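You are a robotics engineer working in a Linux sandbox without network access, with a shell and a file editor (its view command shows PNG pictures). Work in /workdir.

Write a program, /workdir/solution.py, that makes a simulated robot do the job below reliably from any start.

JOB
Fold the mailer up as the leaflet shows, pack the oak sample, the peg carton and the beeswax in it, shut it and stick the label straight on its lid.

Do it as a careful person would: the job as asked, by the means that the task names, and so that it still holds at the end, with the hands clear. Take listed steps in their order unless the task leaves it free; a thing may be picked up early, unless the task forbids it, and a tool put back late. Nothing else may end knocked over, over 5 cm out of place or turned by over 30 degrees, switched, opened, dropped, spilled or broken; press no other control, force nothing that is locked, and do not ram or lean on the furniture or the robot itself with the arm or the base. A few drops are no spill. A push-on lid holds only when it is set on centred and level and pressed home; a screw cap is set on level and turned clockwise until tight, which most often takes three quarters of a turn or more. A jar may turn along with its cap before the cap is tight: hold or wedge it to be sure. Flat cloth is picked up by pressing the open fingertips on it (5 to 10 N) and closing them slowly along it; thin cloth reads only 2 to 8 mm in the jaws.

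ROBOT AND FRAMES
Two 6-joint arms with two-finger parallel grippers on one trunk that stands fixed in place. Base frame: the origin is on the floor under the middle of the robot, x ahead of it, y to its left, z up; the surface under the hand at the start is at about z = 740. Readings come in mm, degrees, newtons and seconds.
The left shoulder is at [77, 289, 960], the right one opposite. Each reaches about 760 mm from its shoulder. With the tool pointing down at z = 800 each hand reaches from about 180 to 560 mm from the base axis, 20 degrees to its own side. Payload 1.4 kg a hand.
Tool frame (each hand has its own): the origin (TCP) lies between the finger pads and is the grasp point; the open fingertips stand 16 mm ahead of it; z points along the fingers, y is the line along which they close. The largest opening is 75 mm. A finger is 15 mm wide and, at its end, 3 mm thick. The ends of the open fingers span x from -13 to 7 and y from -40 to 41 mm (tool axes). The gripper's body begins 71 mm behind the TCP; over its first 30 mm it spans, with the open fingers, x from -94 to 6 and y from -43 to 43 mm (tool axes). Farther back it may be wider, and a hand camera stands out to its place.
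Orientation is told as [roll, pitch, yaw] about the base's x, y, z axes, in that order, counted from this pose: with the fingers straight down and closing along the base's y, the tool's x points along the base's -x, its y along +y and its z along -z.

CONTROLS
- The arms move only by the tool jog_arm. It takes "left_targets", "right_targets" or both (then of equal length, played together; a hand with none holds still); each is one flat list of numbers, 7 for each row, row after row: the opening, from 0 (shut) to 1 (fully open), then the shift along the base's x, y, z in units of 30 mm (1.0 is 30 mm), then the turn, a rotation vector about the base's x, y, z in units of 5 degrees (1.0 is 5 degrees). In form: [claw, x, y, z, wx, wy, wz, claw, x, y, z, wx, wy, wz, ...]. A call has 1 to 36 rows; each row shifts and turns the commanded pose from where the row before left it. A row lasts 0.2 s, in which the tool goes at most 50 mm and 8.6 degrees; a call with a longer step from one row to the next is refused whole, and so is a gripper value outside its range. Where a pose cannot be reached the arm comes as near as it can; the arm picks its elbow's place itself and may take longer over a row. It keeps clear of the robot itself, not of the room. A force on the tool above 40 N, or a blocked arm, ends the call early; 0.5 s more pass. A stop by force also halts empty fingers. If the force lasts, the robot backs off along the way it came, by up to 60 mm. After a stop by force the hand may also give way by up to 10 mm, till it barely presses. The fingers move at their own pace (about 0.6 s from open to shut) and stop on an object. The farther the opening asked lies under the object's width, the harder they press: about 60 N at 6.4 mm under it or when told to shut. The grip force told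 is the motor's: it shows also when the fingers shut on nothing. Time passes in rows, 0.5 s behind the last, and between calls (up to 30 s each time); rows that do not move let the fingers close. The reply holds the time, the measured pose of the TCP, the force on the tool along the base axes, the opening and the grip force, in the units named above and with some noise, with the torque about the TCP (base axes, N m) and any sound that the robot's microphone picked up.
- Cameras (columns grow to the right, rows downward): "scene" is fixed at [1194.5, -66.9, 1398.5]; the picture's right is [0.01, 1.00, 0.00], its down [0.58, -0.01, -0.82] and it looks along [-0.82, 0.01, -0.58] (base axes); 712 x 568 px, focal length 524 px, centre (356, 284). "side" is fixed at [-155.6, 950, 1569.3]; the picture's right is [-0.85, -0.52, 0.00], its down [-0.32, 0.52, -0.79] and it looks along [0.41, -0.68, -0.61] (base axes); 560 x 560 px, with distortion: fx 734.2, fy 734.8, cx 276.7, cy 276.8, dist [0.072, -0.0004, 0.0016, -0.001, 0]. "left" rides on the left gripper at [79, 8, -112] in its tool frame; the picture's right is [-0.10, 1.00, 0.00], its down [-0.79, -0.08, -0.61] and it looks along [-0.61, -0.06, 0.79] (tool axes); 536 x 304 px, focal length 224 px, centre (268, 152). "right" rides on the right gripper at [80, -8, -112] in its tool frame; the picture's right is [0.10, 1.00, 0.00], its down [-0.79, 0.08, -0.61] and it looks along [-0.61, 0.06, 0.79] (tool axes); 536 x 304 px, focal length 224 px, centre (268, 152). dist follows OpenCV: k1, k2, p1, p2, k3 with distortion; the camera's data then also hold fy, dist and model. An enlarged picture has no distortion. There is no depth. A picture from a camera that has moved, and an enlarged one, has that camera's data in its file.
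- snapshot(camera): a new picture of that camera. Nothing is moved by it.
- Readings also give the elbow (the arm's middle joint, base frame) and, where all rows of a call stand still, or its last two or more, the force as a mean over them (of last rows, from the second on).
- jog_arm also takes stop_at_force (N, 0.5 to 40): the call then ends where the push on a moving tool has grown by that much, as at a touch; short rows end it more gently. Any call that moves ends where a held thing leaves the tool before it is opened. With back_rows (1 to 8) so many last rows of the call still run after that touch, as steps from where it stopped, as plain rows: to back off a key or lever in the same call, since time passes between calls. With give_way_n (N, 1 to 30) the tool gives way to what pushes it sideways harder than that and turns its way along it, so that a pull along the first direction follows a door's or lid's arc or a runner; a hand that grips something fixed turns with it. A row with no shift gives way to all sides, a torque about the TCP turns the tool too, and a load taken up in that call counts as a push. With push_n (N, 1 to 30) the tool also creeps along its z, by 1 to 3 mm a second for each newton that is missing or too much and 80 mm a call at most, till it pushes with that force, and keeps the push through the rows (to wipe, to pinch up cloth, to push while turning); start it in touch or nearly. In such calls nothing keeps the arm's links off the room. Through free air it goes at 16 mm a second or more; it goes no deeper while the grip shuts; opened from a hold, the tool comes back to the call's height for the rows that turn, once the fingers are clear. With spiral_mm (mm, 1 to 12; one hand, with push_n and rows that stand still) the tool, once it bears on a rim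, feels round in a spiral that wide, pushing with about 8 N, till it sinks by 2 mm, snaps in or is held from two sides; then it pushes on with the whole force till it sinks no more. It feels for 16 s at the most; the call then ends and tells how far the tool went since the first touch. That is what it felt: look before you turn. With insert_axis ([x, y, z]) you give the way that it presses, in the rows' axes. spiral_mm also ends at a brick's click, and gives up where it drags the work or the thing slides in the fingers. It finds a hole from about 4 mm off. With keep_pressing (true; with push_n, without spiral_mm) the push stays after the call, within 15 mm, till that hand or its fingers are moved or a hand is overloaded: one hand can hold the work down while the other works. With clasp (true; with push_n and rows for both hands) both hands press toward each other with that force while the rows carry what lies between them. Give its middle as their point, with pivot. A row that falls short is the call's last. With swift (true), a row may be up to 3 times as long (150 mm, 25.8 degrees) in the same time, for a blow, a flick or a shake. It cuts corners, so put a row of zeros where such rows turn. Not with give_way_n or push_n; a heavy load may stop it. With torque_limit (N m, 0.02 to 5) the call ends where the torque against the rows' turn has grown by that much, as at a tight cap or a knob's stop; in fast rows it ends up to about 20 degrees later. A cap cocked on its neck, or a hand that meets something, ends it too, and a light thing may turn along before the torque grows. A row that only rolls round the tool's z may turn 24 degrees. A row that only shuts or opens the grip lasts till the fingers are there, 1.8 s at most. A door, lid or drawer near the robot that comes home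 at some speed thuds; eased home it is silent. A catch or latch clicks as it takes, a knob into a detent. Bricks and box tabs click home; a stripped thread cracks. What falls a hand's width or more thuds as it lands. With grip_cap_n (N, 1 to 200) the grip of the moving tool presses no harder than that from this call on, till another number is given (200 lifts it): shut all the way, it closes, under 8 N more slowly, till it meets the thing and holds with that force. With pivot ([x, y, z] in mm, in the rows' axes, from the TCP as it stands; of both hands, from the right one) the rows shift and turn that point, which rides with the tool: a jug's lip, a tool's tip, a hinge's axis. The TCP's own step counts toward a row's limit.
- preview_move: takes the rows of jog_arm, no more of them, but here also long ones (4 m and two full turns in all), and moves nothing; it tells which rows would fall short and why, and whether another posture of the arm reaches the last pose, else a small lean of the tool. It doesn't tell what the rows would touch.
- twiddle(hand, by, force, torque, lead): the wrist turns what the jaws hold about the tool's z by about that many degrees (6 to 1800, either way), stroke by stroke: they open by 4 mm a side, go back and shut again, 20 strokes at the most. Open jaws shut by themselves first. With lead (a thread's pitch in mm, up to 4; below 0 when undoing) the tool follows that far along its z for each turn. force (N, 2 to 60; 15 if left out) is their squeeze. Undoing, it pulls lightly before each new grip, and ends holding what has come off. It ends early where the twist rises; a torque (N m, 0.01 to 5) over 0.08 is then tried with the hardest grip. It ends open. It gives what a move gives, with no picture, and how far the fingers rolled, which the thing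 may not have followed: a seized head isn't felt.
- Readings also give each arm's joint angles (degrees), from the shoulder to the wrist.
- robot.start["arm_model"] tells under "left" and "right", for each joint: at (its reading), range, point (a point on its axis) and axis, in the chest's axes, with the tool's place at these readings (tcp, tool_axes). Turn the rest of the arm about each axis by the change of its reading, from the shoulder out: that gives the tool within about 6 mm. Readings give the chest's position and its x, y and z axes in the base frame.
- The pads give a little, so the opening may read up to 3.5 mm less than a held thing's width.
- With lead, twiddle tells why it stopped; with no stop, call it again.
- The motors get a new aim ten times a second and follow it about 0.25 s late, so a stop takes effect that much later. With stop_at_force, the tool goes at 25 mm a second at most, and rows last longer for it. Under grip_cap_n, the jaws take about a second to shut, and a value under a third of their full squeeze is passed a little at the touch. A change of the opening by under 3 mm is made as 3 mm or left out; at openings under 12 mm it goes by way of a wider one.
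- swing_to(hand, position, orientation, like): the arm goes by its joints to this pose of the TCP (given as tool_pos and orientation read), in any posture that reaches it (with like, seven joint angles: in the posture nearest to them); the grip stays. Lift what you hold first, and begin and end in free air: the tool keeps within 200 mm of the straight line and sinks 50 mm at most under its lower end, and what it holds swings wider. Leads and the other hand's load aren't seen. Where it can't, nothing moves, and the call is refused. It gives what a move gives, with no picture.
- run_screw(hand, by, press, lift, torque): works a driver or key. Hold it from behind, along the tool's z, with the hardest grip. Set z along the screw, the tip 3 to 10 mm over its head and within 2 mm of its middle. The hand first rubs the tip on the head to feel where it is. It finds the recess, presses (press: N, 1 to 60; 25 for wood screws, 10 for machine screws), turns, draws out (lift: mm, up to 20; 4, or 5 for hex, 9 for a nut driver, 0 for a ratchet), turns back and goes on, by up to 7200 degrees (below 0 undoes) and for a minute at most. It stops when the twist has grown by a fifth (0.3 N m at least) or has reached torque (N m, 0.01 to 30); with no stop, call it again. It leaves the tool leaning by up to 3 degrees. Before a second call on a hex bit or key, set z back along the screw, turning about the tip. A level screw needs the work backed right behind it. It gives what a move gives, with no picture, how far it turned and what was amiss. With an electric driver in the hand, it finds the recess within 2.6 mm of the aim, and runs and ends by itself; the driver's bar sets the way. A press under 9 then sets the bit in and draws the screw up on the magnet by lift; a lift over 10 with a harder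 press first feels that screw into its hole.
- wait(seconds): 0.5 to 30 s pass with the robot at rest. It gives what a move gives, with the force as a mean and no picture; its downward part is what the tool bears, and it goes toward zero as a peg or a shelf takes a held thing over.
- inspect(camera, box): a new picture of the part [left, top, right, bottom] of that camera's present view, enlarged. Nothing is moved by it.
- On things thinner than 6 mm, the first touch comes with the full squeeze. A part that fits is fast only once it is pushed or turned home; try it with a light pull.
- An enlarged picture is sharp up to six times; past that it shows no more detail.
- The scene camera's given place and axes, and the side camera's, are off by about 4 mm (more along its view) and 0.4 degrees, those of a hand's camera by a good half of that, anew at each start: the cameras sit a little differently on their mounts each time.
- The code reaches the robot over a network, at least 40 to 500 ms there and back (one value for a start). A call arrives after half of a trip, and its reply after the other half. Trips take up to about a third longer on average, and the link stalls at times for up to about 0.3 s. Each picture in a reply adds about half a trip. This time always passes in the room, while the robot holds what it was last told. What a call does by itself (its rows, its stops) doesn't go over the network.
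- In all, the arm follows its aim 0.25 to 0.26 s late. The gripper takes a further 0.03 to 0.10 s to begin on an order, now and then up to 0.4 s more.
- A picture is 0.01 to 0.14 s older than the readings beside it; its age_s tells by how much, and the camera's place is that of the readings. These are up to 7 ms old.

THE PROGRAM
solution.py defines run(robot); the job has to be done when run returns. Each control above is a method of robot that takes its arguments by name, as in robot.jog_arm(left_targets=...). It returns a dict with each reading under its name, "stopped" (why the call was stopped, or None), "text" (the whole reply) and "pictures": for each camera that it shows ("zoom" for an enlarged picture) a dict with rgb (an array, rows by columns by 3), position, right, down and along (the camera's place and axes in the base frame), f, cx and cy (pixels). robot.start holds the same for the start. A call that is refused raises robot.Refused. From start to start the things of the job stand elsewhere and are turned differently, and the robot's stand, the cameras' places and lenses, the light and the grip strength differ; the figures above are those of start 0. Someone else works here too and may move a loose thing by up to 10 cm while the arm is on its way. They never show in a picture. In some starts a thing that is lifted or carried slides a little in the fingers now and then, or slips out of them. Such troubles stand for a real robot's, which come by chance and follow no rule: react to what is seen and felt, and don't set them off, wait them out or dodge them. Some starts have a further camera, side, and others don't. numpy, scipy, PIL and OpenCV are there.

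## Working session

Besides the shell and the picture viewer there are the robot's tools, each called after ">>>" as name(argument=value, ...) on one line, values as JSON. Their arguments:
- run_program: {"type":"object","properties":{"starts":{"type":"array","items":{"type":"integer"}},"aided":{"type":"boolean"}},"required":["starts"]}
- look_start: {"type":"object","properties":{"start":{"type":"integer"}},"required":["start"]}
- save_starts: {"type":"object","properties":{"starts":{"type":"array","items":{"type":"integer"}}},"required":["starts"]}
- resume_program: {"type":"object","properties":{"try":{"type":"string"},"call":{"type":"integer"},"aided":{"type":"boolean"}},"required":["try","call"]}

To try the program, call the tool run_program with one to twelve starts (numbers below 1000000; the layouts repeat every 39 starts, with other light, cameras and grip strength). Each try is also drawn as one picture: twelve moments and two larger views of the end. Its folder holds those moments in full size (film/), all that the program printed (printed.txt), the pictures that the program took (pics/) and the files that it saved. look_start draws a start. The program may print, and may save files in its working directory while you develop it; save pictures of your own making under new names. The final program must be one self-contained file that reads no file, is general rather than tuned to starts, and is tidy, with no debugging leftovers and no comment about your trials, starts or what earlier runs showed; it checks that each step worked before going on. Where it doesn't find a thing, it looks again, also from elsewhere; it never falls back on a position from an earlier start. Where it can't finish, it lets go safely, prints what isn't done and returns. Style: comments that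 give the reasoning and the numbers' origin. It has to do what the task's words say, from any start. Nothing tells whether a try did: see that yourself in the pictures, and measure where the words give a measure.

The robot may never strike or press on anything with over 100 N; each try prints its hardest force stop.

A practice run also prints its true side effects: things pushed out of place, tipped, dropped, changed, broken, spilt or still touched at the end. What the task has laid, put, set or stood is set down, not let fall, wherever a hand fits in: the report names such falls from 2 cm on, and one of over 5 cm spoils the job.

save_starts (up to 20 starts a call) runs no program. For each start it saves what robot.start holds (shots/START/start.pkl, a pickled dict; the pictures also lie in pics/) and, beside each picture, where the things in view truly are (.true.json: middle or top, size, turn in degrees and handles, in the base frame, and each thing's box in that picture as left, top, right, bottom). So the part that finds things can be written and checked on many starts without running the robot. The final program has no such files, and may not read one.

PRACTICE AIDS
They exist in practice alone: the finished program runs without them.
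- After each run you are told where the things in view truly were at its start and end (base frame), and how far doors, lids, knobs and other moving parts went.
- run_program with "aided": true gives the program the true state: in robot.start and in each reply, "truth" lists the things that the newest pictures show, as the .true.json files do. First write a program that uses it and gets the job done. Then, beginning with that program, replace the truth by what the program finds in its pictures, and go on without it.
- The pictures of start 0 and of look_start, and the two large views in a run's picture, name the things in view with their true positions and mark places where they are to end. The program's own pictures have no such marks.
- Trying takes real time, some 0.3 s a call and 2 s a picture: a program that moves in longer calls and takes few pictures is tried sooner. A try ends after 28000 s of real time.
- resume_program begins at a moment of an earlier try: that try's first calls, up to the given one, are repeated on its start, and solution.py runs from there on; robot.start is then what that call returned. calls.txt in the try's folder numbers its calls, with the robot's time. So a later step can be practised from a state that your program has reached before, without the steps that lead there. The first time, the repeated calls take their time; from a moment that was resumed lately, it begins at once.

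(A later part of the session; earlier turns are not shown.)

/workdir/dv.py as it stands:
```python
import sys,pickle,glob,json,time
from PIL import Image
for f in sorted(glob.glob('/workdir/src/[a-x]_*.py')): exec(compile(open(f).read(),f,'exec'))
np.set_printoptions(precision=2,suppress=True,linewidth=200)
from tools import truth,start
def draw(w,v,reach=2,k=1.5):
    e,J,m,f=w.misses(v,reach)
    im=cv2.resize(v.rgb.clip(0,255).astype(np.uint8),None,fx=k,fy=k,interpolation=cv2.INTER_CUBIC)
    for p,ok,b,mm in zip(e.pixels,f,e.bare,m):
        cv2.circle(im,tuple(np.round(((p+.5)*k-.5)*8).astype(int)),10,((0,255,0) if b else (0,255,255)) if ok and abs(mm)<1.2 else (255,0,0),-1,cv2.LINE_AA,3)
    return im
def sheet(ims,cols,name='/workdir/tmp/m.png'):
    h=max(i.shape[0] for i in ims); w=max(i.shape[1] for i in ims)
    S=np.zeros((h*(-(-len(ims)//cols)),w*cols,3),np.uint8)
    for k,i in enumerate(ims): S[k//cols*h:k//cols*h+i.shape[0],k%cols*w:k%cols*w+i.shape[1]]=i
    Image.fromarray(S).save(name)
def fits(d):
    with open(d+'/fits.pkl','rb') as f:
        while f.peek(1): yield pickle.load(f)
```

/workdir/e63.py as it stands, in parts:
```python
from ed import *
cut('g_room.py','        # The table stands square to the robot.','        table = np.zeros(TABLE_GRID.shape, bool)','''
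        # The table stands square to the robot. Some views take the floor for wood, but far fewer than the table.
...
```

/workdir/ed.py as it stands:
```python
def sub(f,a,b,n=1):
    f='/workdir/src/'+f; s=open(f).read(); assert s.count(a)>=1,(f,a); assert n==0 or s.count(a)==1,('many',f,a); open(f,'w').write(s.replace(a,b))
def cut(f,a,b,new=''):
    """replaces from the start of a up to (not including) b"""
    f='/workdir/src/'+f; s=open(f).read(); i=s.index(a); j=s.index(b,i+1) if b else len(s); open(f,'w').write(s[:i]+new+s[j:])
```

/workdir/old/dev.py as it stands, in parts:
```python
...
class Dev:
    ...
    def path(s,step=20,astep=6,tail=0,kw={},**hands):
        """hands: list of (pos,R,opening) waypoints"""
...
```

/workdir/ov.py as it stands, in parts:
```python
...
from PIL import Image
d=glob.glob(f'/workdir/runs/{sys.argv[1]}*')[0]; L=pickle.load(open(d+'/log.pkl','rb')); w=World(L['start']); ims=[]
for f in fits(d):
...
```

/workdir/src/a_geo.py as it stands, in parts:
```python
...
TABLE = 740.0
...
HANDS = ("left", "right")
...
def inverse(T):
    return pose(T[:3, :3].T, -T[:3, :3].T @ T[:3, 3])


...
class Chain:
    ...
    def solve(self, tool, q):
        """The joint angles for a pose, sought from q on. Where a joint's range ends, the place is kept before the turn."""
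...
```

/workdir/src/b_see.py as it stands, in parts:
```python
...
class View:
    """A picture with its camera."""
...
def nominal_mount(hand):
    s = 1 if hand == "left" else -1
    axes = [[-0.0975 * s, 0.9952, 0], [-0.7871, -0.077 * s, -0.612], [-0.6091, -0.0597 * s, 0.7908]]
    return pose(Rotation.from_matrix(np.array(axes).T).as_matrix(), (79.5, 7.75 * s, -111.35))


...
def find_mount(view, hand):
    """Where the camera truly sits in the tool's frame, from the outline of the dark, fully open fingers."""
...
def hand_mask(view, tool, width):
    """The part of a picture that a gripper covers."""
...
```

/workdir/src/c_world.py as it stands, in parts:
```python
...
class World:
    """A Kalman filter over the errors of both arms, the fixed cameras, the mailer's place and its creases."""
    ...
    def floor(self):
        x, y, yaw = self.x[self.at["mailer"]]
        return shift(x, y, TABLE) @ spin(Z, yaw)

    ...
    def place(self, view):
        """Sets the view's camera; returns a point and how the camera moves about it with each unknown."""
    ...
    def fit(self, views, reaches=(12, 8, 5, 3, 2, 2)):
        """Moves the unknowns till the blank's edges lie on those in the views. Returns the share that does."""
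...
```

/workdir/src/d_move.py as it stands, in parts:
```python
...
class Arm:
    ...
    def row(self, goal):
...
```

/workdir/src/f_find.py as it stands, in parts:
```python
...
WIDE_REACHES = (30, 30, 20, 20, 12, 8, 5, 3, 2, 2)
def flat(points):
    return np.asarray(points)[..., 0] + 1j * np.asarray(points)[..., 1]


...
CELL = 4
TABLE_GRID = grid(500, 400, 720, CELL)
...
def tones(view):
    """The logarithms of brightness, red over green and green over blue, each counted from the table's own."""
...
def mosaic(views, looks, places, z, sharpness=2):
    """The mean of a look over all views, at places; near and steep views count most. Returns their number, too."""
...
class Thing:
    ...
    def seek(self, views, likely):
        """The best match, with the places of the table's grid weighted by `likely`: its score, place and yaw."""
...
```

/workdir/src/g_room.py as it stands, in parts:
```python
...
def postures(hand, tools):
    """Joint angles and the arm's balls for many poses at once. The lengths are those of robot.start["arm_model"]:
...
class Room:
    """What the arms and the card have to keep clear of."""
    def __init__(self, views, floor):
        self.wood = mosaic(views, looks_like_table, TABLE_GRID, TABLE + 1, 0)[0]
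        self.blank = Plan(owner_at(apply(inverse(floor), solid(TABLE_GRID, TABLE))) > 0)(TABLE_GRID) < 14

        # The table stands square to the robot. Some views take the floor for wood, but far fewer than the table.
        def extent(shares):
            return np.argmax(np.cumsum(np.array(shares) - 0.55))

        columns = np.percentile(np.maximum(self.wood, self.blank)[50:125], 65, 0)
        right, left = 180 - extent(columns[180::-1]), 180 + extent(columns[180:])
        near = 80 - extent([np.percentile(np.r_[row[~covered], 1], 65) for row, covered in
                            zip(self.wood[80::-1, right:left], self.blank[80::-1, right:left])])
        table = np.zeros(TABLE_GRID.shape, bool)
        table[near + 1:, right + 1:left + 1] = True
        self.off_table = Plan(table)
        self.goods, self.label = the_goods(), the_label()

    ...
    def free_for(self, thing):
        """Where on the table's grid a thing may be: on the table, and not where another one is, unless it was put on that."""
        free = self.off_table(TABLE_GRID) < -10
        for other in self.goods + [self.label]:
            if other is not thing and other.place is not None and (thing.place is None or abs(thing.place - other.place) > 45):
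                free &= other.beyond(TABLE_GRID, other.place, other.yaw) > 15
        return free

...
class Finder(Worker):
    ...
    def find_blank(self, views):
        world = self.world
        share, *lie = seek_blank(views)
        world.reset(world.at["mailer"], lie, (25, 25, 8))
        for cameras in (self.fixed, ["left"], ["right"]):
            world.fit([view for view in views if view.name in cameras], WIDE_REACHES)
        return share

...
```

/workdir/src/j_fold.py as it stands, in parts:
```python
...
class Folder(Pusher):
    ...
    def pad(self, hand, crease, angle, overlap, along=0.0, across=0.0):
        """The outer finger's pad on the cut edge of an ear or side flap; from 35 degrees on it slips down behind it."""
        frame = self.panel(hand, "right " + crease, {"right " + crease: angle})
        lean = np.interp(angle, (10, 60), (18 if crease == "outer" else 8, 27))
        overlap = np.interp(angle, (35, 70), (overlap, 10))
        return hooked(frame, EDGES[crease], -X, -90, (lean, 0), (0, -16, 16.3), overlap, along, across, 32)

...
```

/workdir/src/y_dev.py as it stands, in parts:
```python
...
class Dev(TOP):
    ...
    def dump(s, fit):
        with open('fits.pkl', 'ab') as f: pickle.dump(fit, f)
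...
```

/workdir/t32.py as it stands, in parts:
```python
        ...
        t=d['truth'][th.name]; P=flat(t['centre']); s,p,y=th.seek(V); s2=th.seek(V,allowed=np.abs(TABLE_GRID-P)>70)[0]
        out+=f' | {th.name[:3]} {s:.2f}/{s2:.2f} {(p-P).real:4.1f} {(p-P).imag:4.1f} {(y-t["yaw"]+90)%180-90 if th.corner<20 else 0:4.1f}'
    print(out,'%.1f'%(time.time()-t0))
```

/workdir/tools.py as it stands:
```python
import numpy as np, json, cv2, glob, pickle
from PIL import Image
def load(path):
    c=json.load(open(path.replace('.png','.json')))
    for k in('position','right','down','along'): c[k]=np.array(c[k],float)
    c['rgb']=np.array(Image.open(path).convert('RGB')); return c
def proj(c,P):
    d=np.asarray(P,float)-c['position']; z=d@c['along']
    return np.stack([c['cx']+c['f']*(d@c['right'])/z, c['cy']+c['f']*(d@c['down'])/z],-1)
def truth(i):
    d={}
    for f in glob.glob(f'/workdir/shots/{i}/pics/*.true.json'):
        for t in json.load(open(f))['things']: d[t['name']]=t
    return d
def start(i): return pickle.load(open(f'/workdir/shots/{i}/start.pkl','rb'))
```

```bash
cd /workdir; cat t50.py t52.py t49.py | head -90; cat src/d_move.py
```

```text
from t45 import *
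from tools import load
import os
def run_world(run,n,name='look-round'):
    d=f'/workdir/runs/{run}_start{n}'; t0=os.path.getmtime(d+'/log.txt')
    f=min(glob.glob(f'ckpt/{n}_{name}_*.pkl'),key=lambda f:(os.path.getmtime(f)>t0+5,abs(os.path.getmtime(f)-t0)))
    c=pickle.load(open(f,'rb')); w=World(pickle.load(open(f'ckpt/start{n}.pkl','rb'))); w.__dict__.update(c['world']); return w,d,c
def pics(d):
    shots=[int(l.split()[0]) for l in open(d+'/calls.txt') if l[0].isdigit() and l.split()[3] in('snapshot','inspect')]
    fs=sorted(glob.glob(d+'/pics/*.png'),key=lambda f:int(f.split('/')[-1].split('_')[0]))
    z=[f for f in fs if f.split('/')[-1].startswith('000')]
    return [(0,f) for f in z]+list(zip(shots,fs[len(z):]))
def view(w,f):
    name=f.split('_')[-1][:-4]; v=View(load(f)); v.name=name; v.hidden=np.zeros(v.rgb.shape[:2],np.uint8)
    if name in HANDS:
        tool=v.told@inverse(nominal_mount(name)); v.q=w.chains[name].solve(tool,postures(name,tool[None])[0][0]); v.way=np.zeros(6)
    w.place(v)
    if name in HANDS: v.hidden=hand_mask(v,v.camera@inverse(w.mounts[name]),75)
    v.tones=np.float16(tones(v)); return v
if __name__=='__main__':
  ims=[]
  for a in sys.argv[1:]:
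    run,n=a.split('/'); w,d,c=run_world(run,n); vs=[view(w,f) for k,f in pics(d) if k<=26]
    room=Room(vs,w.floor()); t=room.off_table.distance<0; G=TABLE_GRID[t]
    print(a,'table x',G.real.min(),'y',G.imag.min(),G.imag.max())
    im=np.uint8(np.dstack([room.wood*255,room.wood*200+room.blank*55,t*120])); ims.append(im)
  sheet(ims[:12],4)
from t50 import *
def ext(sh): return np.argmax(np.cumsum(sh-0.55))
for a in sys.argv[1:]:
    run,n=a.split('/'); w,d,c=run_world(run,n); vs=[view(w,f) for k,f in pics(d) if k<=26]
    room=Room(vs,w.floor()); t=room.off_table.distance<0; G=TABLE_GRID[t]
    sh=np.percentile(np.maximum(room.wood, room.blank)[50:125], 65, 0)
    r,l=180-ext(sh[180::-1]),180+ext(sh[180:])
    print(a,'x',G.real.min(),'y',G.imag.min(),G.imag.max(),'| new',TABLE_GRID[0,r].imag,TABLE_GRID[0,l].imag,(l-r)*4)
from t45 import *
exec(open('src/y_dev.py').read().split('class Stub')[1].split('TOP =')[0].join(['class Stub','']))
def packer(n,name):
    w,st,c=world_of(n,name); p=object.__new__(Packer); p.world=w; p.__dict__.update(thaw(c['dev']))
    p.arms={h:Arm(w,h,st) for h in HANDS}
    for h,a in p.arms.items(): a.__dict__.update(c[h]); a.aim=Aim(**c[h+'aim'])
    p.say=print; p.carrying=None
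    return p
if __name__=='__main__':
    p=packer(12,'shut-the-lid')
    def go(**k):
        T=np.array([a.tool for a in k['right']]); print(postures('right',T)[0].round()); print(T[:,:3,3].round()); raise SystemExit
    p.go=go; print(p.world.chains['right'].limits.T); p.look_at_label()


# ---------------------------------------------------------------- moving

OPEN = 75.0
ROW = 0.2
# Degrees that each joint gives for a newton metre.
GIVE = np.array([0.72, 0.72, 0.72, 5.7, 5.7, 5.7])


class Hindered(Exception):
    """A step did not go as it should."""


class Aim:
    """Where a hand is to be: its true pose, its opening, and the force that it is to put on the tool point `at`."""

    def __init__(self, tool, width, force=(0, 0, 0), at=(0, 0, 16)):
        self.tool, self.width, self.force, self.at = tool, width, np.array(force, float), np.array(at, float)

    def moved(self, T):
        return Aim(T @ self.tool, self.width, T[:3, :3] @ self.force, self.at)

    def but(self, width=None, force=None):
        return Aim(self.tool, self.width if width is None else width, self.force if force is None else force, self.at)

    def drawn_back(self, by):
        return self.moved(shift(*-by * self.tool[:3, 2]))

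    def mirrored(self):
        flip = np.diag([-1.0, 1, 1, 1]) @ self.tool @ np.diag([1.0, -1, 1, 1])
        return Aim(flip, self.width, self.force * (-1, 1, 1), self.at * (1, -1, 1))

    def toward(self, other, share):
        tool = nudge(between(self.tool, other.tool) * share, self.tool[:3, 3]) @ self.tool
        return Aim(tool, other.width, self.force + (other.force - self.force) * share, other.at)


def aim(point, camera, lean=(0, 0), width=0.0, force=(0, 0, 0), at=(0, 0, 16)):
    """The hand with its point `at` on `point`, fingers down, the camera's side toward the bearing `camera`,
    and its top leant toward +u and then toward +v by `lean`."""
    turn = spin(-X, lean[1]) @ spin(Y, lean[0]) @ spin(Z, camera) @ spin(X, 180)
    return Aim(shift(*point) @ turn @ shift(*-np.array(at, float)), width, force, at)


def fingertip(width, finger=0):
    """The corners of a fingertip (+1 or -1 along the tool's y), or of both (0)."""
    sides = [s * (width / 2 + y) for s in ([finger] if finger else [1, -1]) for y in (0, 4.5)]
    return np.array([(x, y, 16.3) for x in (-8.5, 7) for y in sides])


def touch(point, way, camera, lean=(0, 0), width=0.0, force=(0, 0, 0), finger=0):
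    """As `aim`, with the fingertip that leads along `way` just touching the plane across it at `point`."""
    corners = fingertip(width, finger)
    middle = corners.mean(0)
    turn = aim(point, camera, lean).tool[:3, :3]
    ahead = ((corners - middle) @ turn.T @ way).max()
    return aim(np.array(point) - ahead * np.array(way), camera, lean, width, force, middle)


def finger_skin(width, finger):
    """Points on the edges of a finger's last 44 mm (or of both fingers'), from its outline in the pictures."""
    z = np.arange(16.3, -28, -1.5)
    slope, back = np.interp(-z, (-16.3, 0, 20, 33), (-8.5, -19.5, -32, -48)), np.interp(-z, (-16.3, 0, 12, 28), (4.5, 5.5, 8, 14))
    return np.concatenate([np.c_[x + 0 * z, s * (width / 2 + y) + 0 * z, z] for s in ([finger] if finger else [1, -1])
                           for x, y in ((7, 0), (7, back), (-8.5, back), (slope, 0), (slope, 4.5))])


def against(panel, frame, spot, camera, lean, width=0.0, finger=0, force=(0, 0, 0)):
    """The hand with its fingertip behind `spot` of a panel, so near that the finger touches the outer face.
    `force` is told in the flat blank's axes."""
    tip = fingertip(width, finger).mean(0)
    hand = aim(apply(frame, (*spot, 0)), camera, lean, width, frame[:3, :3] @ force, tip)
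    skin = apply(inverse(frame) @ hand.tool, finger_skin(width, finger))
    over = skin[owner_at(skin) == list(PANELS).index(panel) + 1, 2].max()
    return hand.moved(shift(*-over * frame[:3, 2]))


def hooked(frame, edge, inward, camera, lean, tip, overlap=0.0, along=0.0, across=0.0, width=0.0):
    """The hand with its point `tip` reaching `overlap` past a panel's edge, behind its outer face. It pushes
    `along` the panel (`inward` from the edge) and `across` it."""
    inward, normal = frame[:3, :3] @ inward, frame[:3, 2]
    hand = aim(apply(frame, (*edge, 0)), camera, lean, width, along * inward + across * normal, tip)
    fingers = hand.tool[:3, 2]
    return hand.moved(shift(*overlap * (fingers if fingers @ normal < 0 else inward)))


class Arm:
    """Turns aims into rows. The joints stick till the command leads them by a certain angle, which is learnt."""

    def __init__(self, world, hand, start):
        self.world, self.hand, self.chain = world, hand, world.chains[hand]
        self.lead = np.outer([-1, 1], [0.3, 1.0, 0.8, 0.6, 0.6, 0.4])
        self.way, self.adrift = np.zeros(6), False
        self.read(start)
        self.command, self.aim, self.aim_q = self.told, Aim(self.tool(), OPEN), self.q

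    def read(self, reply):
        turn = Rotation.from_euler("xyz", reply[self.hand + "_orientation"], degrees=True).as_matrix()
        self.told = pose(turn @ np.diag([-1.0, 1, -1]), reply[self.hand + "_tool_pos"])
        self.q = self.chain.solve(self.told, np.array(reply[self.hand + "_joint angles"])[REAL_JOINTS])
        self.width = reply[self.hand + "_width"]
        self.force = np.array(reply[self.hand + "_contact_force"])

    def tool(self):
        return self.world.correction(self.hand, self.q, self.way) @ self.told

    def torques(self, q, goal):
        wrench = np.r_[goal.force, np.cross(goal.tool[:3, :3] @ goal.at, goal.force) * np.radians(1)]
        return wrench @ self.chain.jacobian(q) / np.radians(1) / 1000

    def row(self, goal):
        q = self.aim_q
        for _ in range(2):
            q = self.chain.solve(inverse(self.world.correction(self.hand, q, self.way)) @ goal.tool, q)
        load = GIVE * self.torques(q, goal)
        change = q - self.aim_q + 0.3 * (load - GIVE * self.torques(self.aim_q, self.aim))
        self.way = np.clip(self.way + change / 0.1, -1, 1)
        lead = self.lead.mean(0) + (self.lead[1] - self.lead[0]) / 2 * self.way + load
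        command = self.chain.forward(np.clip(q + lead, *self.chain.limits.T))[0]
        # The robot refuses to come near its crossbar; leaning away about the fingertips gains 2 mm a degree.
        for _ in range(15):
            if off_body(hand_points(command[None], OPEN)[0]).min() > 6:
                break
            command = spin(Y, 1, apply(command, (0, 0, 16))) @ command
        step = between(self.command, command)
        self.command, self.aim, self.aim_q = command, goal, q
        n = int(max(np.linalg.norm(step[:3]) / 48, np.linalg.norm(step[3:]) / 8.3)) + 1
        return [[goal.width / OPEN, *(step[:3] / n / 30), *(step[3:] / n / 5)]] * n

    def learn(self):
        lead = self.chain.solve(self.command, self.q) - self.q
        for side, moved in enumerate((self.way < -0.99, self.way > 0.99)):
            self.lead[side, moved] += 0.7 * np.clip(lead - self.lead[side], -0.8, 0.8)[moved]

    def restart(self):
        """Lets the next move set out from where the hand is, not from where it was to be."""
        self.aim, self.aim_q = Aim(self.tool(), self.aim.width), self.q


class Rig:
    """The robot, as told in the world's true frame."""

    def __init__(self, robot):
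        self.robot = robot
        self.world = World(robot.start)
        self.arms = {hand: Arm(self.world, hand, robot.start) for hand in HANDS}
        self.carrying, self.clicks, self.curled, self.offsets = None, 0, {}, dict.fromkeys(HANDS, 0)
        self.fixed = [name for name in robot.start["pictures"] if name not in HANDS]
        for hand in HANDS:
            self.world.mounts[hand] = find_mount(View(robot.start["pictures"][hand]), hand)[0]

    def call(self, tool, **arguments):
        return getattr(self.robot, tool)(**arguments)

    def play(self, paths, speed, rest=0, **options):
        """Takes each hand through its aims (the hands' n-th aims together) at `speed` mm a second."""
        marks, last = [], {hand: self.arms[hand].aim for hand in paths}
        for k in range(max(map(len, paths.values()))):
            ends, count = {hand: path[min(k, len(path) - 1)] for hand, path in paths.items()}, 1
            for hand, end in ends.items():
                change = between(last[hand].tool, end.tool)
                length = max(np.linalg.norm(change[:3]), np.linalg.norm(change[3:]) * 3,
                             np.linalg.norm(end.force - last[hand].force) * 2)
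                count = max(count, length / (speed * ROW), np.linalg.norm(change[3:]) / 7.5)
            count = int(np.ceil(count - 0.05))
            marks += [{hand: last[hand].toward(end, (i + 1) / count) for hand, end in ends.items()} for i in range(count)]
            last = ends
        return self.send(marks + [last] * rest, int(speed <= 70), options)

    def send(self, marks, jolts, options):
        """Plays the marks in calls of about 30 rows. It goes on where card slips from the jaws that was only being bent,
        after so many `jolts` of card that snaps through, and till rows have fallen short by 12 mm in all."""
        slack = 12
        while marks:
            rows, ends, states = {hand: [] for hand in marks[0]}, [0], [self.states()]
            while len(ends) <= len(marks) and ends[-1] < 30:
                for hand, mark in marks[len(ends) - 1].items():
                    rows[hand] += self.arms[hand].row(mark)
                ends.append(max(map(len, rows.values())))
                states.append(self.states())
                for made in rows.values():
                    made += [[made[-1][0]] + [0] * 6] * (ends[-1] - len(made))
            try:
                reply = self.call("jog_arm", **options, **{
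                    hand + "_targets": [float(x) for row in made for x in row] for hand, made in rows.items()})
            except self.robot.Refused as refusal:
                self.states(states[0])
                raise Hindered(str(refusal)) from None
            self.clicks += reply.get("heard", "").count("click")
            done, stop = len(ends) - 1, reply["stopped"]
            short = re.search(r"row (\d+): .*short by ([\d.]+) mm and ([\d.]+) deg", reply["text"])
            if short and not stop:
                done = np.searchsorted(ends, int(short[1]))
                self.states(states[done])
                slack -= float(short[2]) + float(short[3]) if int(short[1]) in ends else np.inf
            for hand, arm in self.arms.items():
                arm.read(reply)
                arm.adrift |= bool(short) and hand in rows
            if stop or slack < 0:
                holding = {hand: arm.aim for hand, arm in self.arms.items() if hand not in rows and arm.aim.force.any()}
                for hand in HANDS if stop else rows:
                    self.arms[hand].command, self.arms[hand].adrift = self.arms[hand].told, True
                    self.arms[hand].restart()
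                jolts -= "force on the tool" in (stop or "")
                if self.carrying or jolts < 0 or not re.search("left the tool|force on the tool", stop or ""):
                    raise Hindered(stop or "a pose is out of reach")
                done = min(np.searchsorted(ends, int(re.search(r"row (\d+)", stop)[1])), len(marks) - 1)
                marks = [{**mark, **holding} for mark in marks]
            marks = marks[done:]
        return reply

    def states(self, earlier=()):
        """All that is known of the arms; an earlier such state is first restored."""
        for arm, state in zip(self.arms.values(), earlier):
            vars(arm).update(state)
        return [dict(vars(arm)) for arm in self.arms.values()]

    def go(self, speed=170, within=None, **paths):
        """Through free air; with `within`, it corrects till the fingertips are so many mm from the last aims."""
        for _ in range(4):
            for hand in paths:
                self.arms[hand].restart()
            self.play(paths, speed, rest=1 if within else 0)
            for hand in paths:
                self.arms[hand].learn()
            paths = {hand: path[-1:] for hand, path in paths.items() if within and np.linalg.norm(
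                apply(self.arms[hand].tool(), path[-1].at) - apply(path[-1].tool, path[-1].at)) > within}
            if not paths:
                break

    def anchor(self, hand):
        """A stop leaves the commanded pose unknown; in free air, a swing to where the hand is sets it anew."""
        arm = self.arms[hand]
        turn = Rotation.from_matrix(arm.told[:3, :3] @ np.diag([-1.0, 1, -1])).as_euler("xyz", degrees=True)
        arm.command, arm.adrift = arm.told, False
        arm.read(self.call("swing_to", hand=hand, position=arm.told[:3, 3].tolist(), orientation=turn.tolist()))

    def push(self, speed=50, rest=0, **options):
        """In touch with something: the lag tells nothing about the joints' friction then."""
        return self.play({hand: options.pop(hand) for hand in HANDS if hand in options}, speed, rest, **options)

    def steady_view(self, hand):
        """A nearly straight arm goes on settling for a second, by degrees that the readings don't show."""
        self.arms[hand].read(self.call("wait", seconds=1.2))
        return self.view(hand)

    def view(self, name, picture=None):
        view = View(picture or self.call("snapshot", camera=name)["pictures"][name])
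        view.name = name
        if name in HANDS:
            view.q, view.way = self.arms[name].q, self.arms[name].way
        self.world.place(view)
        view.hidden = np.maximum(*(hand_mask(view, arm.tool(), arm.width) for arm in self.arms.values()))
        return view

    def look(self, *names, **options):
        return self.world.fit([self.view(name) for name in names], **options)
```

```bash
cd /workdir; cat > t68.py <<'EOF'
# offline replay of the look round from a run's pictures; caches placed views
from dv import *
from tools import load
import os
def pics(d):
    shots=[int(l.split()[0]) for l in open(d+'/calls.txt') if l[0].isdigit() and l.split()[3] in('snapshot','inspect')]
    fs=sorted(glob.glob(d+'/pics/*.png'),key=lambda f:int(f.split('/')[-1].split('_')[0]))
    z=[f for f in fs if f.split('/')[-1].startswith('000')]
    return [(0,f) for f in z]+list(zip(shots,fs[len(z):]))
def raw(w,f):
    name=f.split('_')[-1][:-4]; v=View(load(f)); v.name=name; v.hidden=np.zeros(v.rgb.shape[:2],np.uint8); v.file=f
    if name in HANDS:
        tool=v.told@inverse(nominal_mount(name)); v.q=w.chains[name].solve(tool,postures(name,tool[None])[0][0]); v.way=np.zeros(6)
    w.place(v)
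    if name in HANDS: v.hidden=hand_mask(v,v.camera@inverse(w.mounts[name]),75)
    return v
def replay(d):
    key='tmp/ex_'+d.split('/')[-1]+'.pkl'
    st=pickle.load(open(d+'/log.pkl','rb'))['start']; w=World(st); ps=pics(d)
    if os.path.exists(key):
        w.x,w.mounts,n=pickle.load(open(key,'rb')); vs=[raw(w,f) for k,f in ps[:n]]
    else:
        for h in HANDS: w.mounts[h]=find_mount(View(load(d+f'/pics/000_{h}.png')),h)[0]
        F=object.__new__(Finder); F.world=w
        vs=[raw(w,f) for k,f in ps if k==0]; F.fixed=[v.name for v in vs if v.name not in HANDS]
        F.find_blank(vs); n=len(vs)
        for m in [2+len(F.fixed)]+[2]*7:
            new=[raw(w,f) for k,f in ps[n:n+m]]; n+=m; vs+=new; w.fit(new,WIDE_REACHES[2:])
        pickle.dump((w.x,w.mounts,n),open(key,'wb')); vs=[raw(w,f) for k,f in ps[:n]]
    for v in vs: v.tones=np.float16(tones(v))
    return w,vs,st
if __name__=='__main__':
  ims=[]
  for a in sys.argv[1:]:
    w,vs,st=replay('runs/'+a)
    room=Room(vs,w.floor()); t=room.off_table.distance<0; G=TABLE_GRID[t]
    print(a,'table x',G.real.min(),'y',G.imag.min(),G.imag.max())
    lab=mosaic(vs,looks_like_label,TABLE_GRID,TABLE+75,1)[0]
    print(room.label.seek(vs,1),room.label.seek(vs,room.free_for(room.label)))
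    ims+=[cv2.resize(np.uint8(im),None,fx=2,fy=2,interpolation=0) for im in (np.dstack([room.wood*255,room.wood*200+room.blank*55,t*120]),np.dstack([lab*200]*3))]
  sheet(ims,2)
EOF
export OMP_NUM_THREADS=1; time python3 t68.py 069_start91; nproc; ls runs | grep -E "^0(5|6)" | sed 's/.*start//' | sort -n | uniq | wc -l
```

```text
069_start91 table x 264.0 y -440.0 452.0
(np.float32(0.62206465), np.complex128(384.46678155961933-503.70434511705355j), np.float64(98.94465020307398)) (np.float32(0.37182224), np.complex128(901.1751879619545+440.0030686166697j), np.float64(0.023185575322722543))
1
72
real	0m3.543s
user	0m3.268s
sys	0m0.115s
```

View /workdir/tmp/m.png

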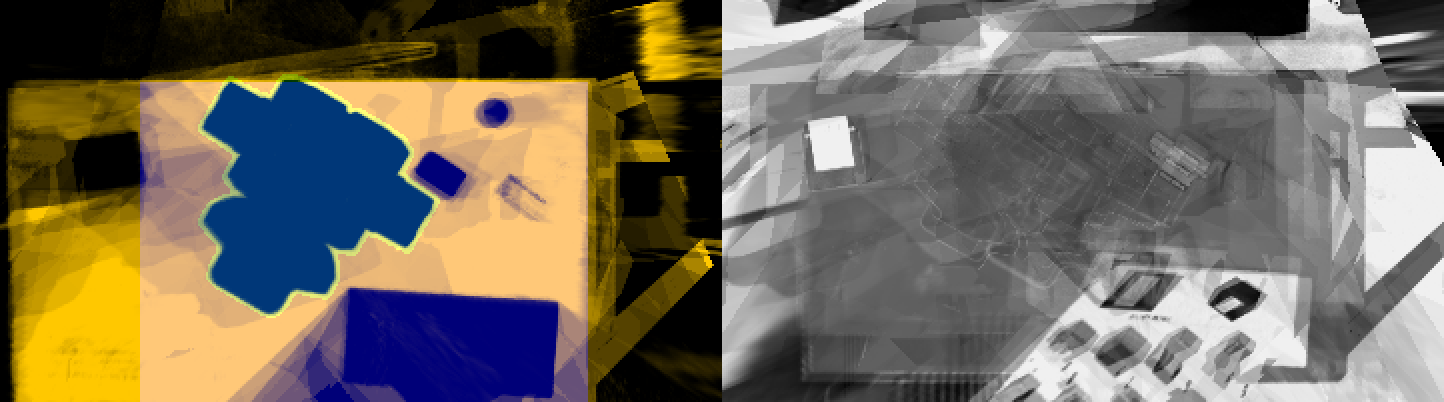

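```bash
cd /workdir; cat > t69.py <<'EOF'
from t68 import *
import re
def runs():
    seen={}
    for d in sorted(glob.glob('runs/0[56]*_start*')):
        if os.path.exists(d+'/log.pkl') and os.path.exists(d+'/pics/000_left.png') and os.path.exists(d+'/log.txt') and open(d+'/log.txt').readline().startswith('blank'):
            seen[int(d.split('start')[1])]=d
    return dict(sorted(seen.items(),key=lambda kv:(kv[0]%39,kv[0])))
if __name__=='__main__':
  out={}
  for n,d in runs().items():
    try: w,vs,st=replay(d)
    except Exception as e: print(n,'ERR',e); continue
    room=Room(vs,w.floor()); t=room.off_table.distance<0; G=TABLE_GRID[t]
    out[n]=(room.wood,room.blank)
    print(n,n%39,'x',G.real.min(),'y',G.imag.min(),G.imag.max(),G.imag.max()-G.imag.min(),flush=True)
  pickle.dump(out,open('tmp/woods.pkl','wb'))
EOF
export OMP_NUM_THREADS=1; time python3 t69.py | paste - - - | column -t
```

```text
bash: column: command not found

real	2m31.005s
user	2m27.302s
sys	0m0.705s
```

```bash
cd /workdir; ls -la tmp/woods.pkl; cat > t70.py <<'EOF'
from dv import *
W=pickle.load(open('tmp/woods.pkl','rb')); print(len(W))
def ext(sh,t=0.55): return np.argmax(np.cumsum(sh-t))
def edges(sh,t=0.55): return int(TABLE_GRID[0,180-ext(sh[180::-1],t)].imag),int(TABLE_GRID[0,180+ext(sh[180:],t)].imag)
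for n,(wood,blank) in W.items():
    m=np.maximum(wood,blank)
    print(n,n%39,edges(np.percentile(m[50:125],65,0)),edges(np.percentile(m[50:175],70,0)),edges(np.percentile(m[50:175],80,0)),edges(np.percentile(m[50:190],75,0),0.5))
EOF
python3 t70.py | tr -d ',' | paste - -
```

```text
-rw-r--r-- 1 agent agent 25765987 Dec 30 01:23 tmp/woods.pkl
71	0 0 (-708 448) (-688 448) (-708 448) (-708 448)
39 0 (-708 448) (-708 444) (-708 448) (-708 448)	78 0 (-708 452) (-708 448) (-708 452) (-708 452)
1 1 (-564 600) (-564 632) (-564 632) (-564 632)	79 1 (-556 600) (-556 600) (-556 604) (-556 604)
2 2 (-632 516) (-656 500) (-656 516) (-656 516)	41 2 (-648 532) (-648 504) (-648 532) (-648 532)
80 2 (-652 500) (-652 500) (-652 500) (-652 500)	3 3 (-644 536) (-644 504) (-644 536) (-644 536)
42 3 (-648 504) (-648 504) (-648 504) (-648 504)	4 4 (-652 500) (-652 500) (-652 500) (-652 504)
82 4 (-636 504) (-656 504) (-656 536) (-656 536)	5 5 (-504 648) (-504 648) (-504 648) (-504 648)
44 5 (-504 644) (-504 644) (-504 644) (-508 644)	83 5 (-504 644) (-504 644) (-508 644) (-508 644)
6 6 (-656 496) (-656 496) (-656 496) (-656 496)	84 6 (-660 492) (-660 492) (-660 492) (-660 492)
7 7 (-556 596) (-556 596) (-556 596) (-556 600)	8 8 (-564 592) (-564 592) (-564 592) (-564 592)
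86 8 (-560 596) (-560 596) (-560 596) (-560 596)	9 9 (-556 596) (-556 596) (-556 596) (-556 596)
48 9 (-564 628) (-564 588) (-564 628) (-564 628)	10 10 (-708 448) (-708 448) (-708 448) (-708 448)
88 10 (-708 444) (-708 444) (-708 448) (-708 448)	11 11 (-604 548) (-604 548) (-604 548) (-604 548)
50 11 (-604 548) (-604 548) (-604 548) (-604 548)	89 11 (-604 544) (-604 544) (-604 544) (-604 544)
12 12 (-660 492) (-660 492) (-660 492) (-660 492)	90 12 (-648 496) (-648 496) (-648 496) (-648 496)
13 13 (-700 444) (-700 444) (-704 444) (-704 448)	52 13 (-692 448) (-712 448) (-716 448) (-716 452)
91 13 (-444 452) (-688 456) (-692 464) (-692 468)	14 14 (-564 588) (-560 588) (-564 588) (-560 592)
92 14 (-560 596) (-560 596) (-560 596) (-560 596)	15 15 (-644 496) (-648 496) (-652 496) (-652 496)
54 15 (-648 500) (-648 500) (-652 500) (-652 500)	93 15 (-632 500) (-648 500) (-652 500) (-652 500)
16 16 (-652 496) (-652 496) (-652 496) (-652 496)	55 16 (-652 500) (-652 500) (-652 500) (-652 500)
17 17 (-560 596) (-560 596) (-560 596) (-564 600)	95 17 (-556 596) (-556 592) (-556 596) (-560 596)
18 18 (-664 492) (-664 492) (-664 492) (-664 492)	57 18 (-656 496) (-656 496) (-660 496) (-660 496)
96 18 (-660 496) (-660 496) (-660 496) (-660 496)	19 19 (-612 552) (-612 552) (-612 552) (-612 552)
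97 19 (-604 552) (-604 552) (-604 552) (-608 552)	20 20 (-608 544) (-608 544) (-608 544) (-608 544)
21 21 (-596 720) (-600 548) (-600 720) (-600 720)	22 22 (-660 496) (-660 496) (-660 496) (-660 496)
23 23 (-560 592) (-560 592) (-560 596) (-564 596)	62 23 (-564 660) (-560 660) (-564 660) (-560 660)
24 24 (-608 544) (-608 544) (-608 544) (-608 544)	25 25 (-556 596) (-556 596) (-556 596) (-556 596)
26 26 (-556 592) (-556 592) (-556 592) (-556 592)	66 27 (-552 600) (-552 596) (-552 600) (-552 600)
105 27 (-556 600) (-556 600) (-556 600) (-556 600)	28 28 (-604 548) (-604 548) (-604 548) (-604 548)
29 29 (-632 496) (-644 496) (-644 496) (-644 496)	30 30 (-508 648) (-508 648) (-508 648) (-508 648)
69 30 (-508 648) (-508 648) (-508 648) (-508 648)	31 31 (-504 648) (-504 644) (-504 648) (-504 648)
32 32 (-556 600) (-556 596) (-556 600) (-556 600)	71 32 (-556 660) (-556 660) (-556 660) (-560 660)
110 32 (-564 648) (-564 648) (-564 648) (-564 648)	33 33 (-500 656) (-500 652) (-500 656) (-500 692)
112 34 (-548 596) (-552 596) (-552 596) (-552 596)	113 35 (-560 640) (-560 640) (-560 640) (-564 640)
36 36 (-560 600) (-560 596) (-560 600) (-560 600)	114 36 (-560 596) (-556 596) (-560 596) (-560 596)
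115 37 (-564 592) (-564 592) (-564 592) (-564 592)	116 38 (-660 496) (-660 496) (-660 496) (-660 496)
```

```bash
cd /workdir; cat > t70.py <<'EOF'
from dv import *
W=pickle.load(open('tmp/woods.pkl','rb')); print(len(W))
def ext(sh,t=0.55): return np.argmax(np.cumsum(sh-t))
def edges(sh,t=0.55): return int(TABLE_GRID[0,180-ext(sh[180::-1],t)].imag),int(TABLE_GRID[0,180+ext(sh[180:],t)].imag)
def win(sh): return int(TABLE_GRID[0,np.argmax(np.convolve(sh,np.ones(288),'valid'))].imag)
def win2(sh):
    k=np.r_[-np.ones(6),np.ones(6),np.zeros(276),np.ones(6),-np.ones(6)]+np.r_[np.zeros(6),np.ones(288),np.zeros(6)]*0.3
    return int(TABLE_GRID[0,np.argmax(np.convolve(np.pad(sh,6),k,'valid'))].imag)
for n,(wood,blank) in W.items():
    m=np.maximum(wood,blank)
    print(n,n%39,edges(np.percentile(m[50:175],80,0))[0],win(np.percentile(m[50:175],80,0)),win2(np.percentile(m[50:175],80,0)),'|',end=' ')
EOF
python3 t70.py | tr -d ',' | fold -w 200
```

```text
71
0 0 -708 -700 -704 | 39 0 -708 -704 -704 | 78 0 -708 -704 -704 | 1 1 -564 -560 -564 | 79 1 -556 -552 -552 | 2 2 -656 -652 -656 | 41 2 -648 -644 -648 | 80 2 -652 -652 -652 | 3 3 -644 -644 -648 | 42 3 -
648 -648 -648 | 4 4 -652 -648 -652 | 82 4 -656 -652 -656 | 5 5 -504 -500 -500 | 44 5 -504 -504 -504 | 83 5 -508 -504 -504 | 6 6 -656 -652 -656 | 84 6 -660 -656 -656 | 7 7 -556 -552 -552 | 8 8 -564 -56
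0 -560 | 86 8 -560 -556 -556 | 9 9 -556 -556 -556 | 48 9 -564 -564 -564 | 10 10 -708 -704 -708 | 88 10 -708 -704 -704 | 11 11 -604 -600 -604 | 50 11 -604 -604 -604 | 89 11 -604 -604 -604 | 12 12 -660 
-656 -656 | 90 12 -648 -648 -652 | 13 13 -704 -704 -704 | 52 13 -716 -704 -712 | 91 13 -692 -692 -696 | 14 14 -564 -560 -560 | 92 14 -560 -556 -556 | 15 15 -652 -652 -652 | 54 15 -652 -648 -652 | 93 1
5 -652 -648 -648 | 16 16 -652 -652 -652 | 55 16 -652 -648 -648 | 17 17 -560 -556 -560 | 95 17 -556 -556 -556 | 18 18 -664 -660 -660 | 57 18 -660 -652 -656 | 96 18 -660 -656 -656 | 19 19 -612 -608 -608
 | 97 19 -604 -600 -604 | 20 20 -608 -604 -608 | 21 21 -600 -600 -604 | 22 22 -660 -656 -656 | 23 23 -560 -556 -560 | 62 23 -564 -560 -560 | 24 24 -608 -608 -608 | 25 25 -556 -552 -552 | 26 26 -556 -5
56 -556 | 66 27 -552 -552 -552 | 105 27 -556 -552 -552 | 28 28 -604 -600 -604 | 29 29 -644 -648 -652 | 30 30 -508 -504 -504 | 69 30 -508 -504 -504 | 31 31 -504 -504 -504 | 32 32 -556 -552 -552 | 71 32
 -556 -552 -552 | 110 32 -564 -560 -560 | 33 33 -500 -496 -496 | 112 34 -552 -552 -552 | 113 35 -560 -556 -560 | 36 36 -560 -552 -552 | 114 36 -560 -556 -556 | 115 37 -564 -560 -556 | 116 38 -660 -656
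 -656 | 
```

```bash
cd /workdir; cat > e.py <<'EOF'
from ed import *
cut('g_room.py','        # The table stands square to the robot.','        table = np.zeros(TABLE_GRID.shape, bool)','''        # The table stands square to the robot and is 1152 mm wide in the pictures. Some views take the floor for wood,
        # but far fewer than the table, and things on it hide only part of each strip.
        strips, width = np.percentile(np.maximum(self.wood, self.blank)[50:175], 80, 0), 1152 // CELL
        right = np.argmax(np.convolve(strips, np.ones(width), "valid"))
        top = slice(right, right + width)
        shares = [np.percentile(np.r_[row[~covered], 1], 65) for row, covered in zip(self.wood[80::-1, top], self.blank[80::-1, top])]
        near = 81 - np.argmax(np.cumsum(np.array(shares) - 0.55))
''')
sub('g_room.py','table[near + 1:, right + 1:left + 1] = True','table[near:, top] = True')
EOF
cat ed.py; python3 e.py; sed -n 95,115p src/g_room.py
cat > t71.py <<'EOF'
from t69 import *
for n,d in runs().items():
    w,vs,st=replay(d); room=Room(vs,w.floor()); T=truth(n%39); G=TABLE_GRID[room.off_table.distance<0]
    lines=[l for l in open(d+'/log.txt') if l.startswith('   seen')]
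    out=f'{n} {n%39} x{G.real.min():.0f}'
    for th in room.goods[::-1]+[room.label]:
        s,p,y=th.seek(vs,room.free_for(th))
        s2,p2,_=th.seek(vs,room.free_for(th)*(np.abs(TABLE_GRID-p)>60))
        l=[l for l in lines if th.name in l and ' err ' in l]
        if l:
            a=l[0].split(' err '); e=a[1].split(); true=complex(a[0].split()[-2])-complex(float(e[0]),float(e[1]))
        else: true=flat(T[th.name]['centre']) if th.name in T else np.nan
        out+=f' {s:.2f}/{s2:.2f}'+('' if abs(true-p)<12 else f'!{abs(true-p):.0f}')
        th.place,th.yaw=p,y
    print(out,flush=True)
EOF
export OMP_NUM_THREADS=1; time python3 t71.py | paste - -
```

```text
def sub(f,a,b,n=1):
    f='/workdir/src/'+f; s=open(f).read(); assert s.count(a)>=1,(f,a); assert n==0 or s.count(a)==1,('many',f,a); open(f,'w').write(s.replace(a,b))
def cut(f,a,b,new=''):
    """replaces from the start of a up to (not including) b"""
    f='/workdir/src/'+f; s=open(f).read(); i=s.index(a); j=s.index(b,i+1) if b else len(s); open(f,'w').write(s[:i]+new+s[j:])
class Plan:
    """Signed distances on the table's grid from an area; above 0 outside of it."""

    def __init__(self, area):
        inner, outer = (cv2.distanceTransform(np.uint8(part), cv2.DIST_L2, 5) for part in (area, ~area))
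        self.distance = CELL * np.clip(outer - inner, -999, 999)

    def __call__(self, places):
        return self.distance[cells(places)]


class Room:
    """What the arms and the card have to keep clear of."""

    def __init__(self, views, floor):
        self.wood = mosaic(views, looks_like_table, TABLE_GRID, TABLE + 1, 0)[0]
        self.blank = Plan(owner_at(apply(inverse(floor), solid(TABLE_GRID, TABLE))) > 0)(TABLE_GRID) < 14

        # The table stands square to the robot and is 1152 mm wide in the pictures. Some views take the floor for wood,
        # but far fewer than the table, and things on it hide only part of each strip.
        strips, width = np.percentile(np.maximum(self.wood, self.blank)[50:175], 80, 0), 1152 // CELL
0 0 x168 0.85/0.01 0.68/0.30 0.69/0.20 0.68/0.31	39 0 x160 0.73/0.01 0.77/0.36 0.63/0.17 0.65/0.26
78 0 x164 0.82/0.01 0.72/0.34 0.60/0.15 0.78/0.35	1 1 x268 0.90/0.02 0.76/0.34 0.45/0.19 0.67/0.35
79 1 x260 0.88/0.01 0.79/0.32 0.58/0.22 0.73/0.30	2 2 x264 0.88/0.01 0.64/0.35 0.61/0.16 0.56/0.46
41 2 x264 0.84/0.01 0.77/0.33 0.59/0.22 0.73/0.34	80 2 x260 0.84/0.01 0.74/0.23 0.63/0.17 0.72/0.31
3 3 x164 0.82/0.02 0.75/0.29 0.52/0.15 0.73/0.40	42 3 x164 0.86/0.01 0.81/0.30 0.58/0.21 0.61/0.26
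4 4 x216 0.87/0.02 0.73/0.33 0.60/0.15 0.61/0.37	82 4 x216 0.89/0.05 0.66/0.32 0.47/0.12 0.62/0.36
5 5 x160 0.90/0.02 0.84/0.39 0.68/0.22 0.73/0.53	44 5 x164 0.89/0.02 0.82/0.31 0.53/0.16 0.72/0.29
83 5 x160 0.90/0.02 0.83/0.32 0.68/0.23 0.74/0.39	6 6 x164 0.84/0.02 0.83/0.33 0.55/0.23 0.73/0.30
84 6 x160 0.86/0.02 0.87/0.32 0.61/0.22 0.66/0.25	7 7 x208 0.90/0.01 0.75/0.31 0.65/0.18 0.76/0.29
8 8 x212 0.78/0.12 0.72/0.28 0.56/0.16 0.73/0.25	86 8 x220 0.91/0.02 0.90/0.30 0.59/0.20 0.72/0.27
9 9 x260 0.87/0.01 0.83/0.32 0.67/0.21 0.80/0.30	48 9 x260 0.81/0.01 0.82/0.31 0.70/0.24 0.51/0.34
10 10 x260 0.90/0.02 0.65/0.32 0.45/0.14 0.77/0.39	88 10 x264 0.78/0.02 0.67/0.35 0.54/0.16 0.66/0.31
11 11 x164 0.78/0.01 0.84/0.28 0.52/0.19 0.73/0.33	50 11 x168 0.74/0.01 0.78/0.30 0.62/0.17 0.61/0.39
89 11 x164 0.77/0.02 0.77/0.28 0.60/0.17 0.68/0.40	12 12 x120 0.78/0.02 0.67/0.34 0.70/0.17 0.67/0.25
90 12 x120 0.82/0.02 0.67/0.34 0.54/0.17 0.65/0.30	13 13 x260 0.88/0.02 0.73/0.34 0.48/0.16 0.72/0.28
52 13 x264 0.87/0.07 0.71/0.29 0.50/0.19 0.75/0.28	91 13 x264 0.88/0.01 0.64/0.39 0.57/0.16 0.62/0.37
14 14 x260 0.75/0.04 0.69/0.25 0.60/0.16 0.70/0.27	92 14 x260 0.90/0.04 0.76/0.28 0.52/0.17 0.71/0.25
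15 15 x216 0.77/0.05 0.68/0.32 0.52/0.18 0.75/0.36	54 15 x216 0.78/0.02 0.64/0.33 0.50/0.16 0.78/0.28
93 15 x216 0.84/0.02 0.84/0.31 0.53/0.21 0.67/0.28	16 16 x212 0.88/0.03 0.84/0.45 0.56/0.22 0.71/0.27
55 16 x212 0.89/0.02 0.85/0.43 0.62/0.21 0.67/0.29	17 17 x312 0.87/0.04 0.80/0.27 0.53/0.23 0.63/0.31
95 17 x316 0.89/0.01 0.75/0.33 0.64/0.17 0.78/0.33	18 18 x216 0.80/0.01 0.76/0.46 0.59/0.18 0.80/0.44
57 18 x212 0.84/0.02 0.77/0.33 0.48/0.15 0.78/0.31	96 18 x212 0.86/0.03 0.83/0.46 0.60/0.18 0.79/0.30
19 19 x260 0.89/0.02 0.74/0.36 0.51/0.17 0.64/0.29	97 19 x256 0.87/0.03 0.68/0.37 0.57/0.15 0.59/0.39
20 20 x212 0.86/0.02 0.81/0.26 0.59/0.22 0.69/0.25	21 21 x260 0.89/0.01 0.74/0.35 0.55/0.21 0.74/0.23
22 22 x260 0.77/0.03 0.66/0.26 0.47/0.14 0.68/0.32	23 23 x268 0.88/0.01 0.80/0.28 0.55/0.19 0.63/0.28
62 23 x264 0.87/0.01 0.81/0.30 0.70/0.19 0.60/0.33	24 24 x160 0.90/0.04 0.82/0.29 0.74/0.17 0.80/0.26
25 25 x168 0.85/0.01 0.88/0.36 0.62/0.18 0.67/0.37	26 26 x160 0.87/0.01 0.77/0.39 0.61/0.17 0.78/0.42
66 27 x168 0.91/0.03 0.80/0.34 0.69/0.20 0.79/0.39	105 27 x164 0.90/0.01 0.82/0.30 0.74/0.19 0.76/0.41
28 28 x212 0.87/0.03 0.85/0.33 0.63/0.21 0.65/0.26	29 29 x168 0.84/0.01 0.78/0.35 0.64/0.17 0.64/0.40
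30 30 x160 0.86/0.02 0.83/0.35 0.58/0.21 0.73/0.55	69 30 x160 0.83/0.02 0.81/0.29 0.57/0.21 0.78/0.30
31 31 x168 0.87/0.03 0.80/0.33 0.66/0.18 0.66/0.46	32 32 x208 0.88/0.01 0.78/0.37 0.59/0.19 0.72/0.32
71 32 x208 0.87/0.01 0.78/0.31 0.49/0.20 0.67/0.49	110 32 x216 0.89/0.01 0.70/0.34 0.59/0.17 0.68/0.33
33 33 x176 0.85/0.02 0.87/0.42 0.57/0.19 0.55/0.41	112 34 x260 0.88/0.01 0.88/0.37 0.52/0.28 0.56/0.35
113 35 x300 0.86/0.00 0.73/0.33 0.74/0.23 0.57/0.35	36 36 x164 0.85/0.01 0.77/0.30 0.63/0.16 0.73/0.37
114 36 x164 0.87/0.00 0.84/0.37 0.64/0.19 0.73/0.27	115 37 x164 0.84/0.03 0.73/0.33 0.56/0.18 0.61/0.29
116 38 x304 0.71/0.04 0.66/0.26 0.55/0.13 0.76/0.46	
real	2m54.618s
user	2m52.882s
sys	0m0.804s
```

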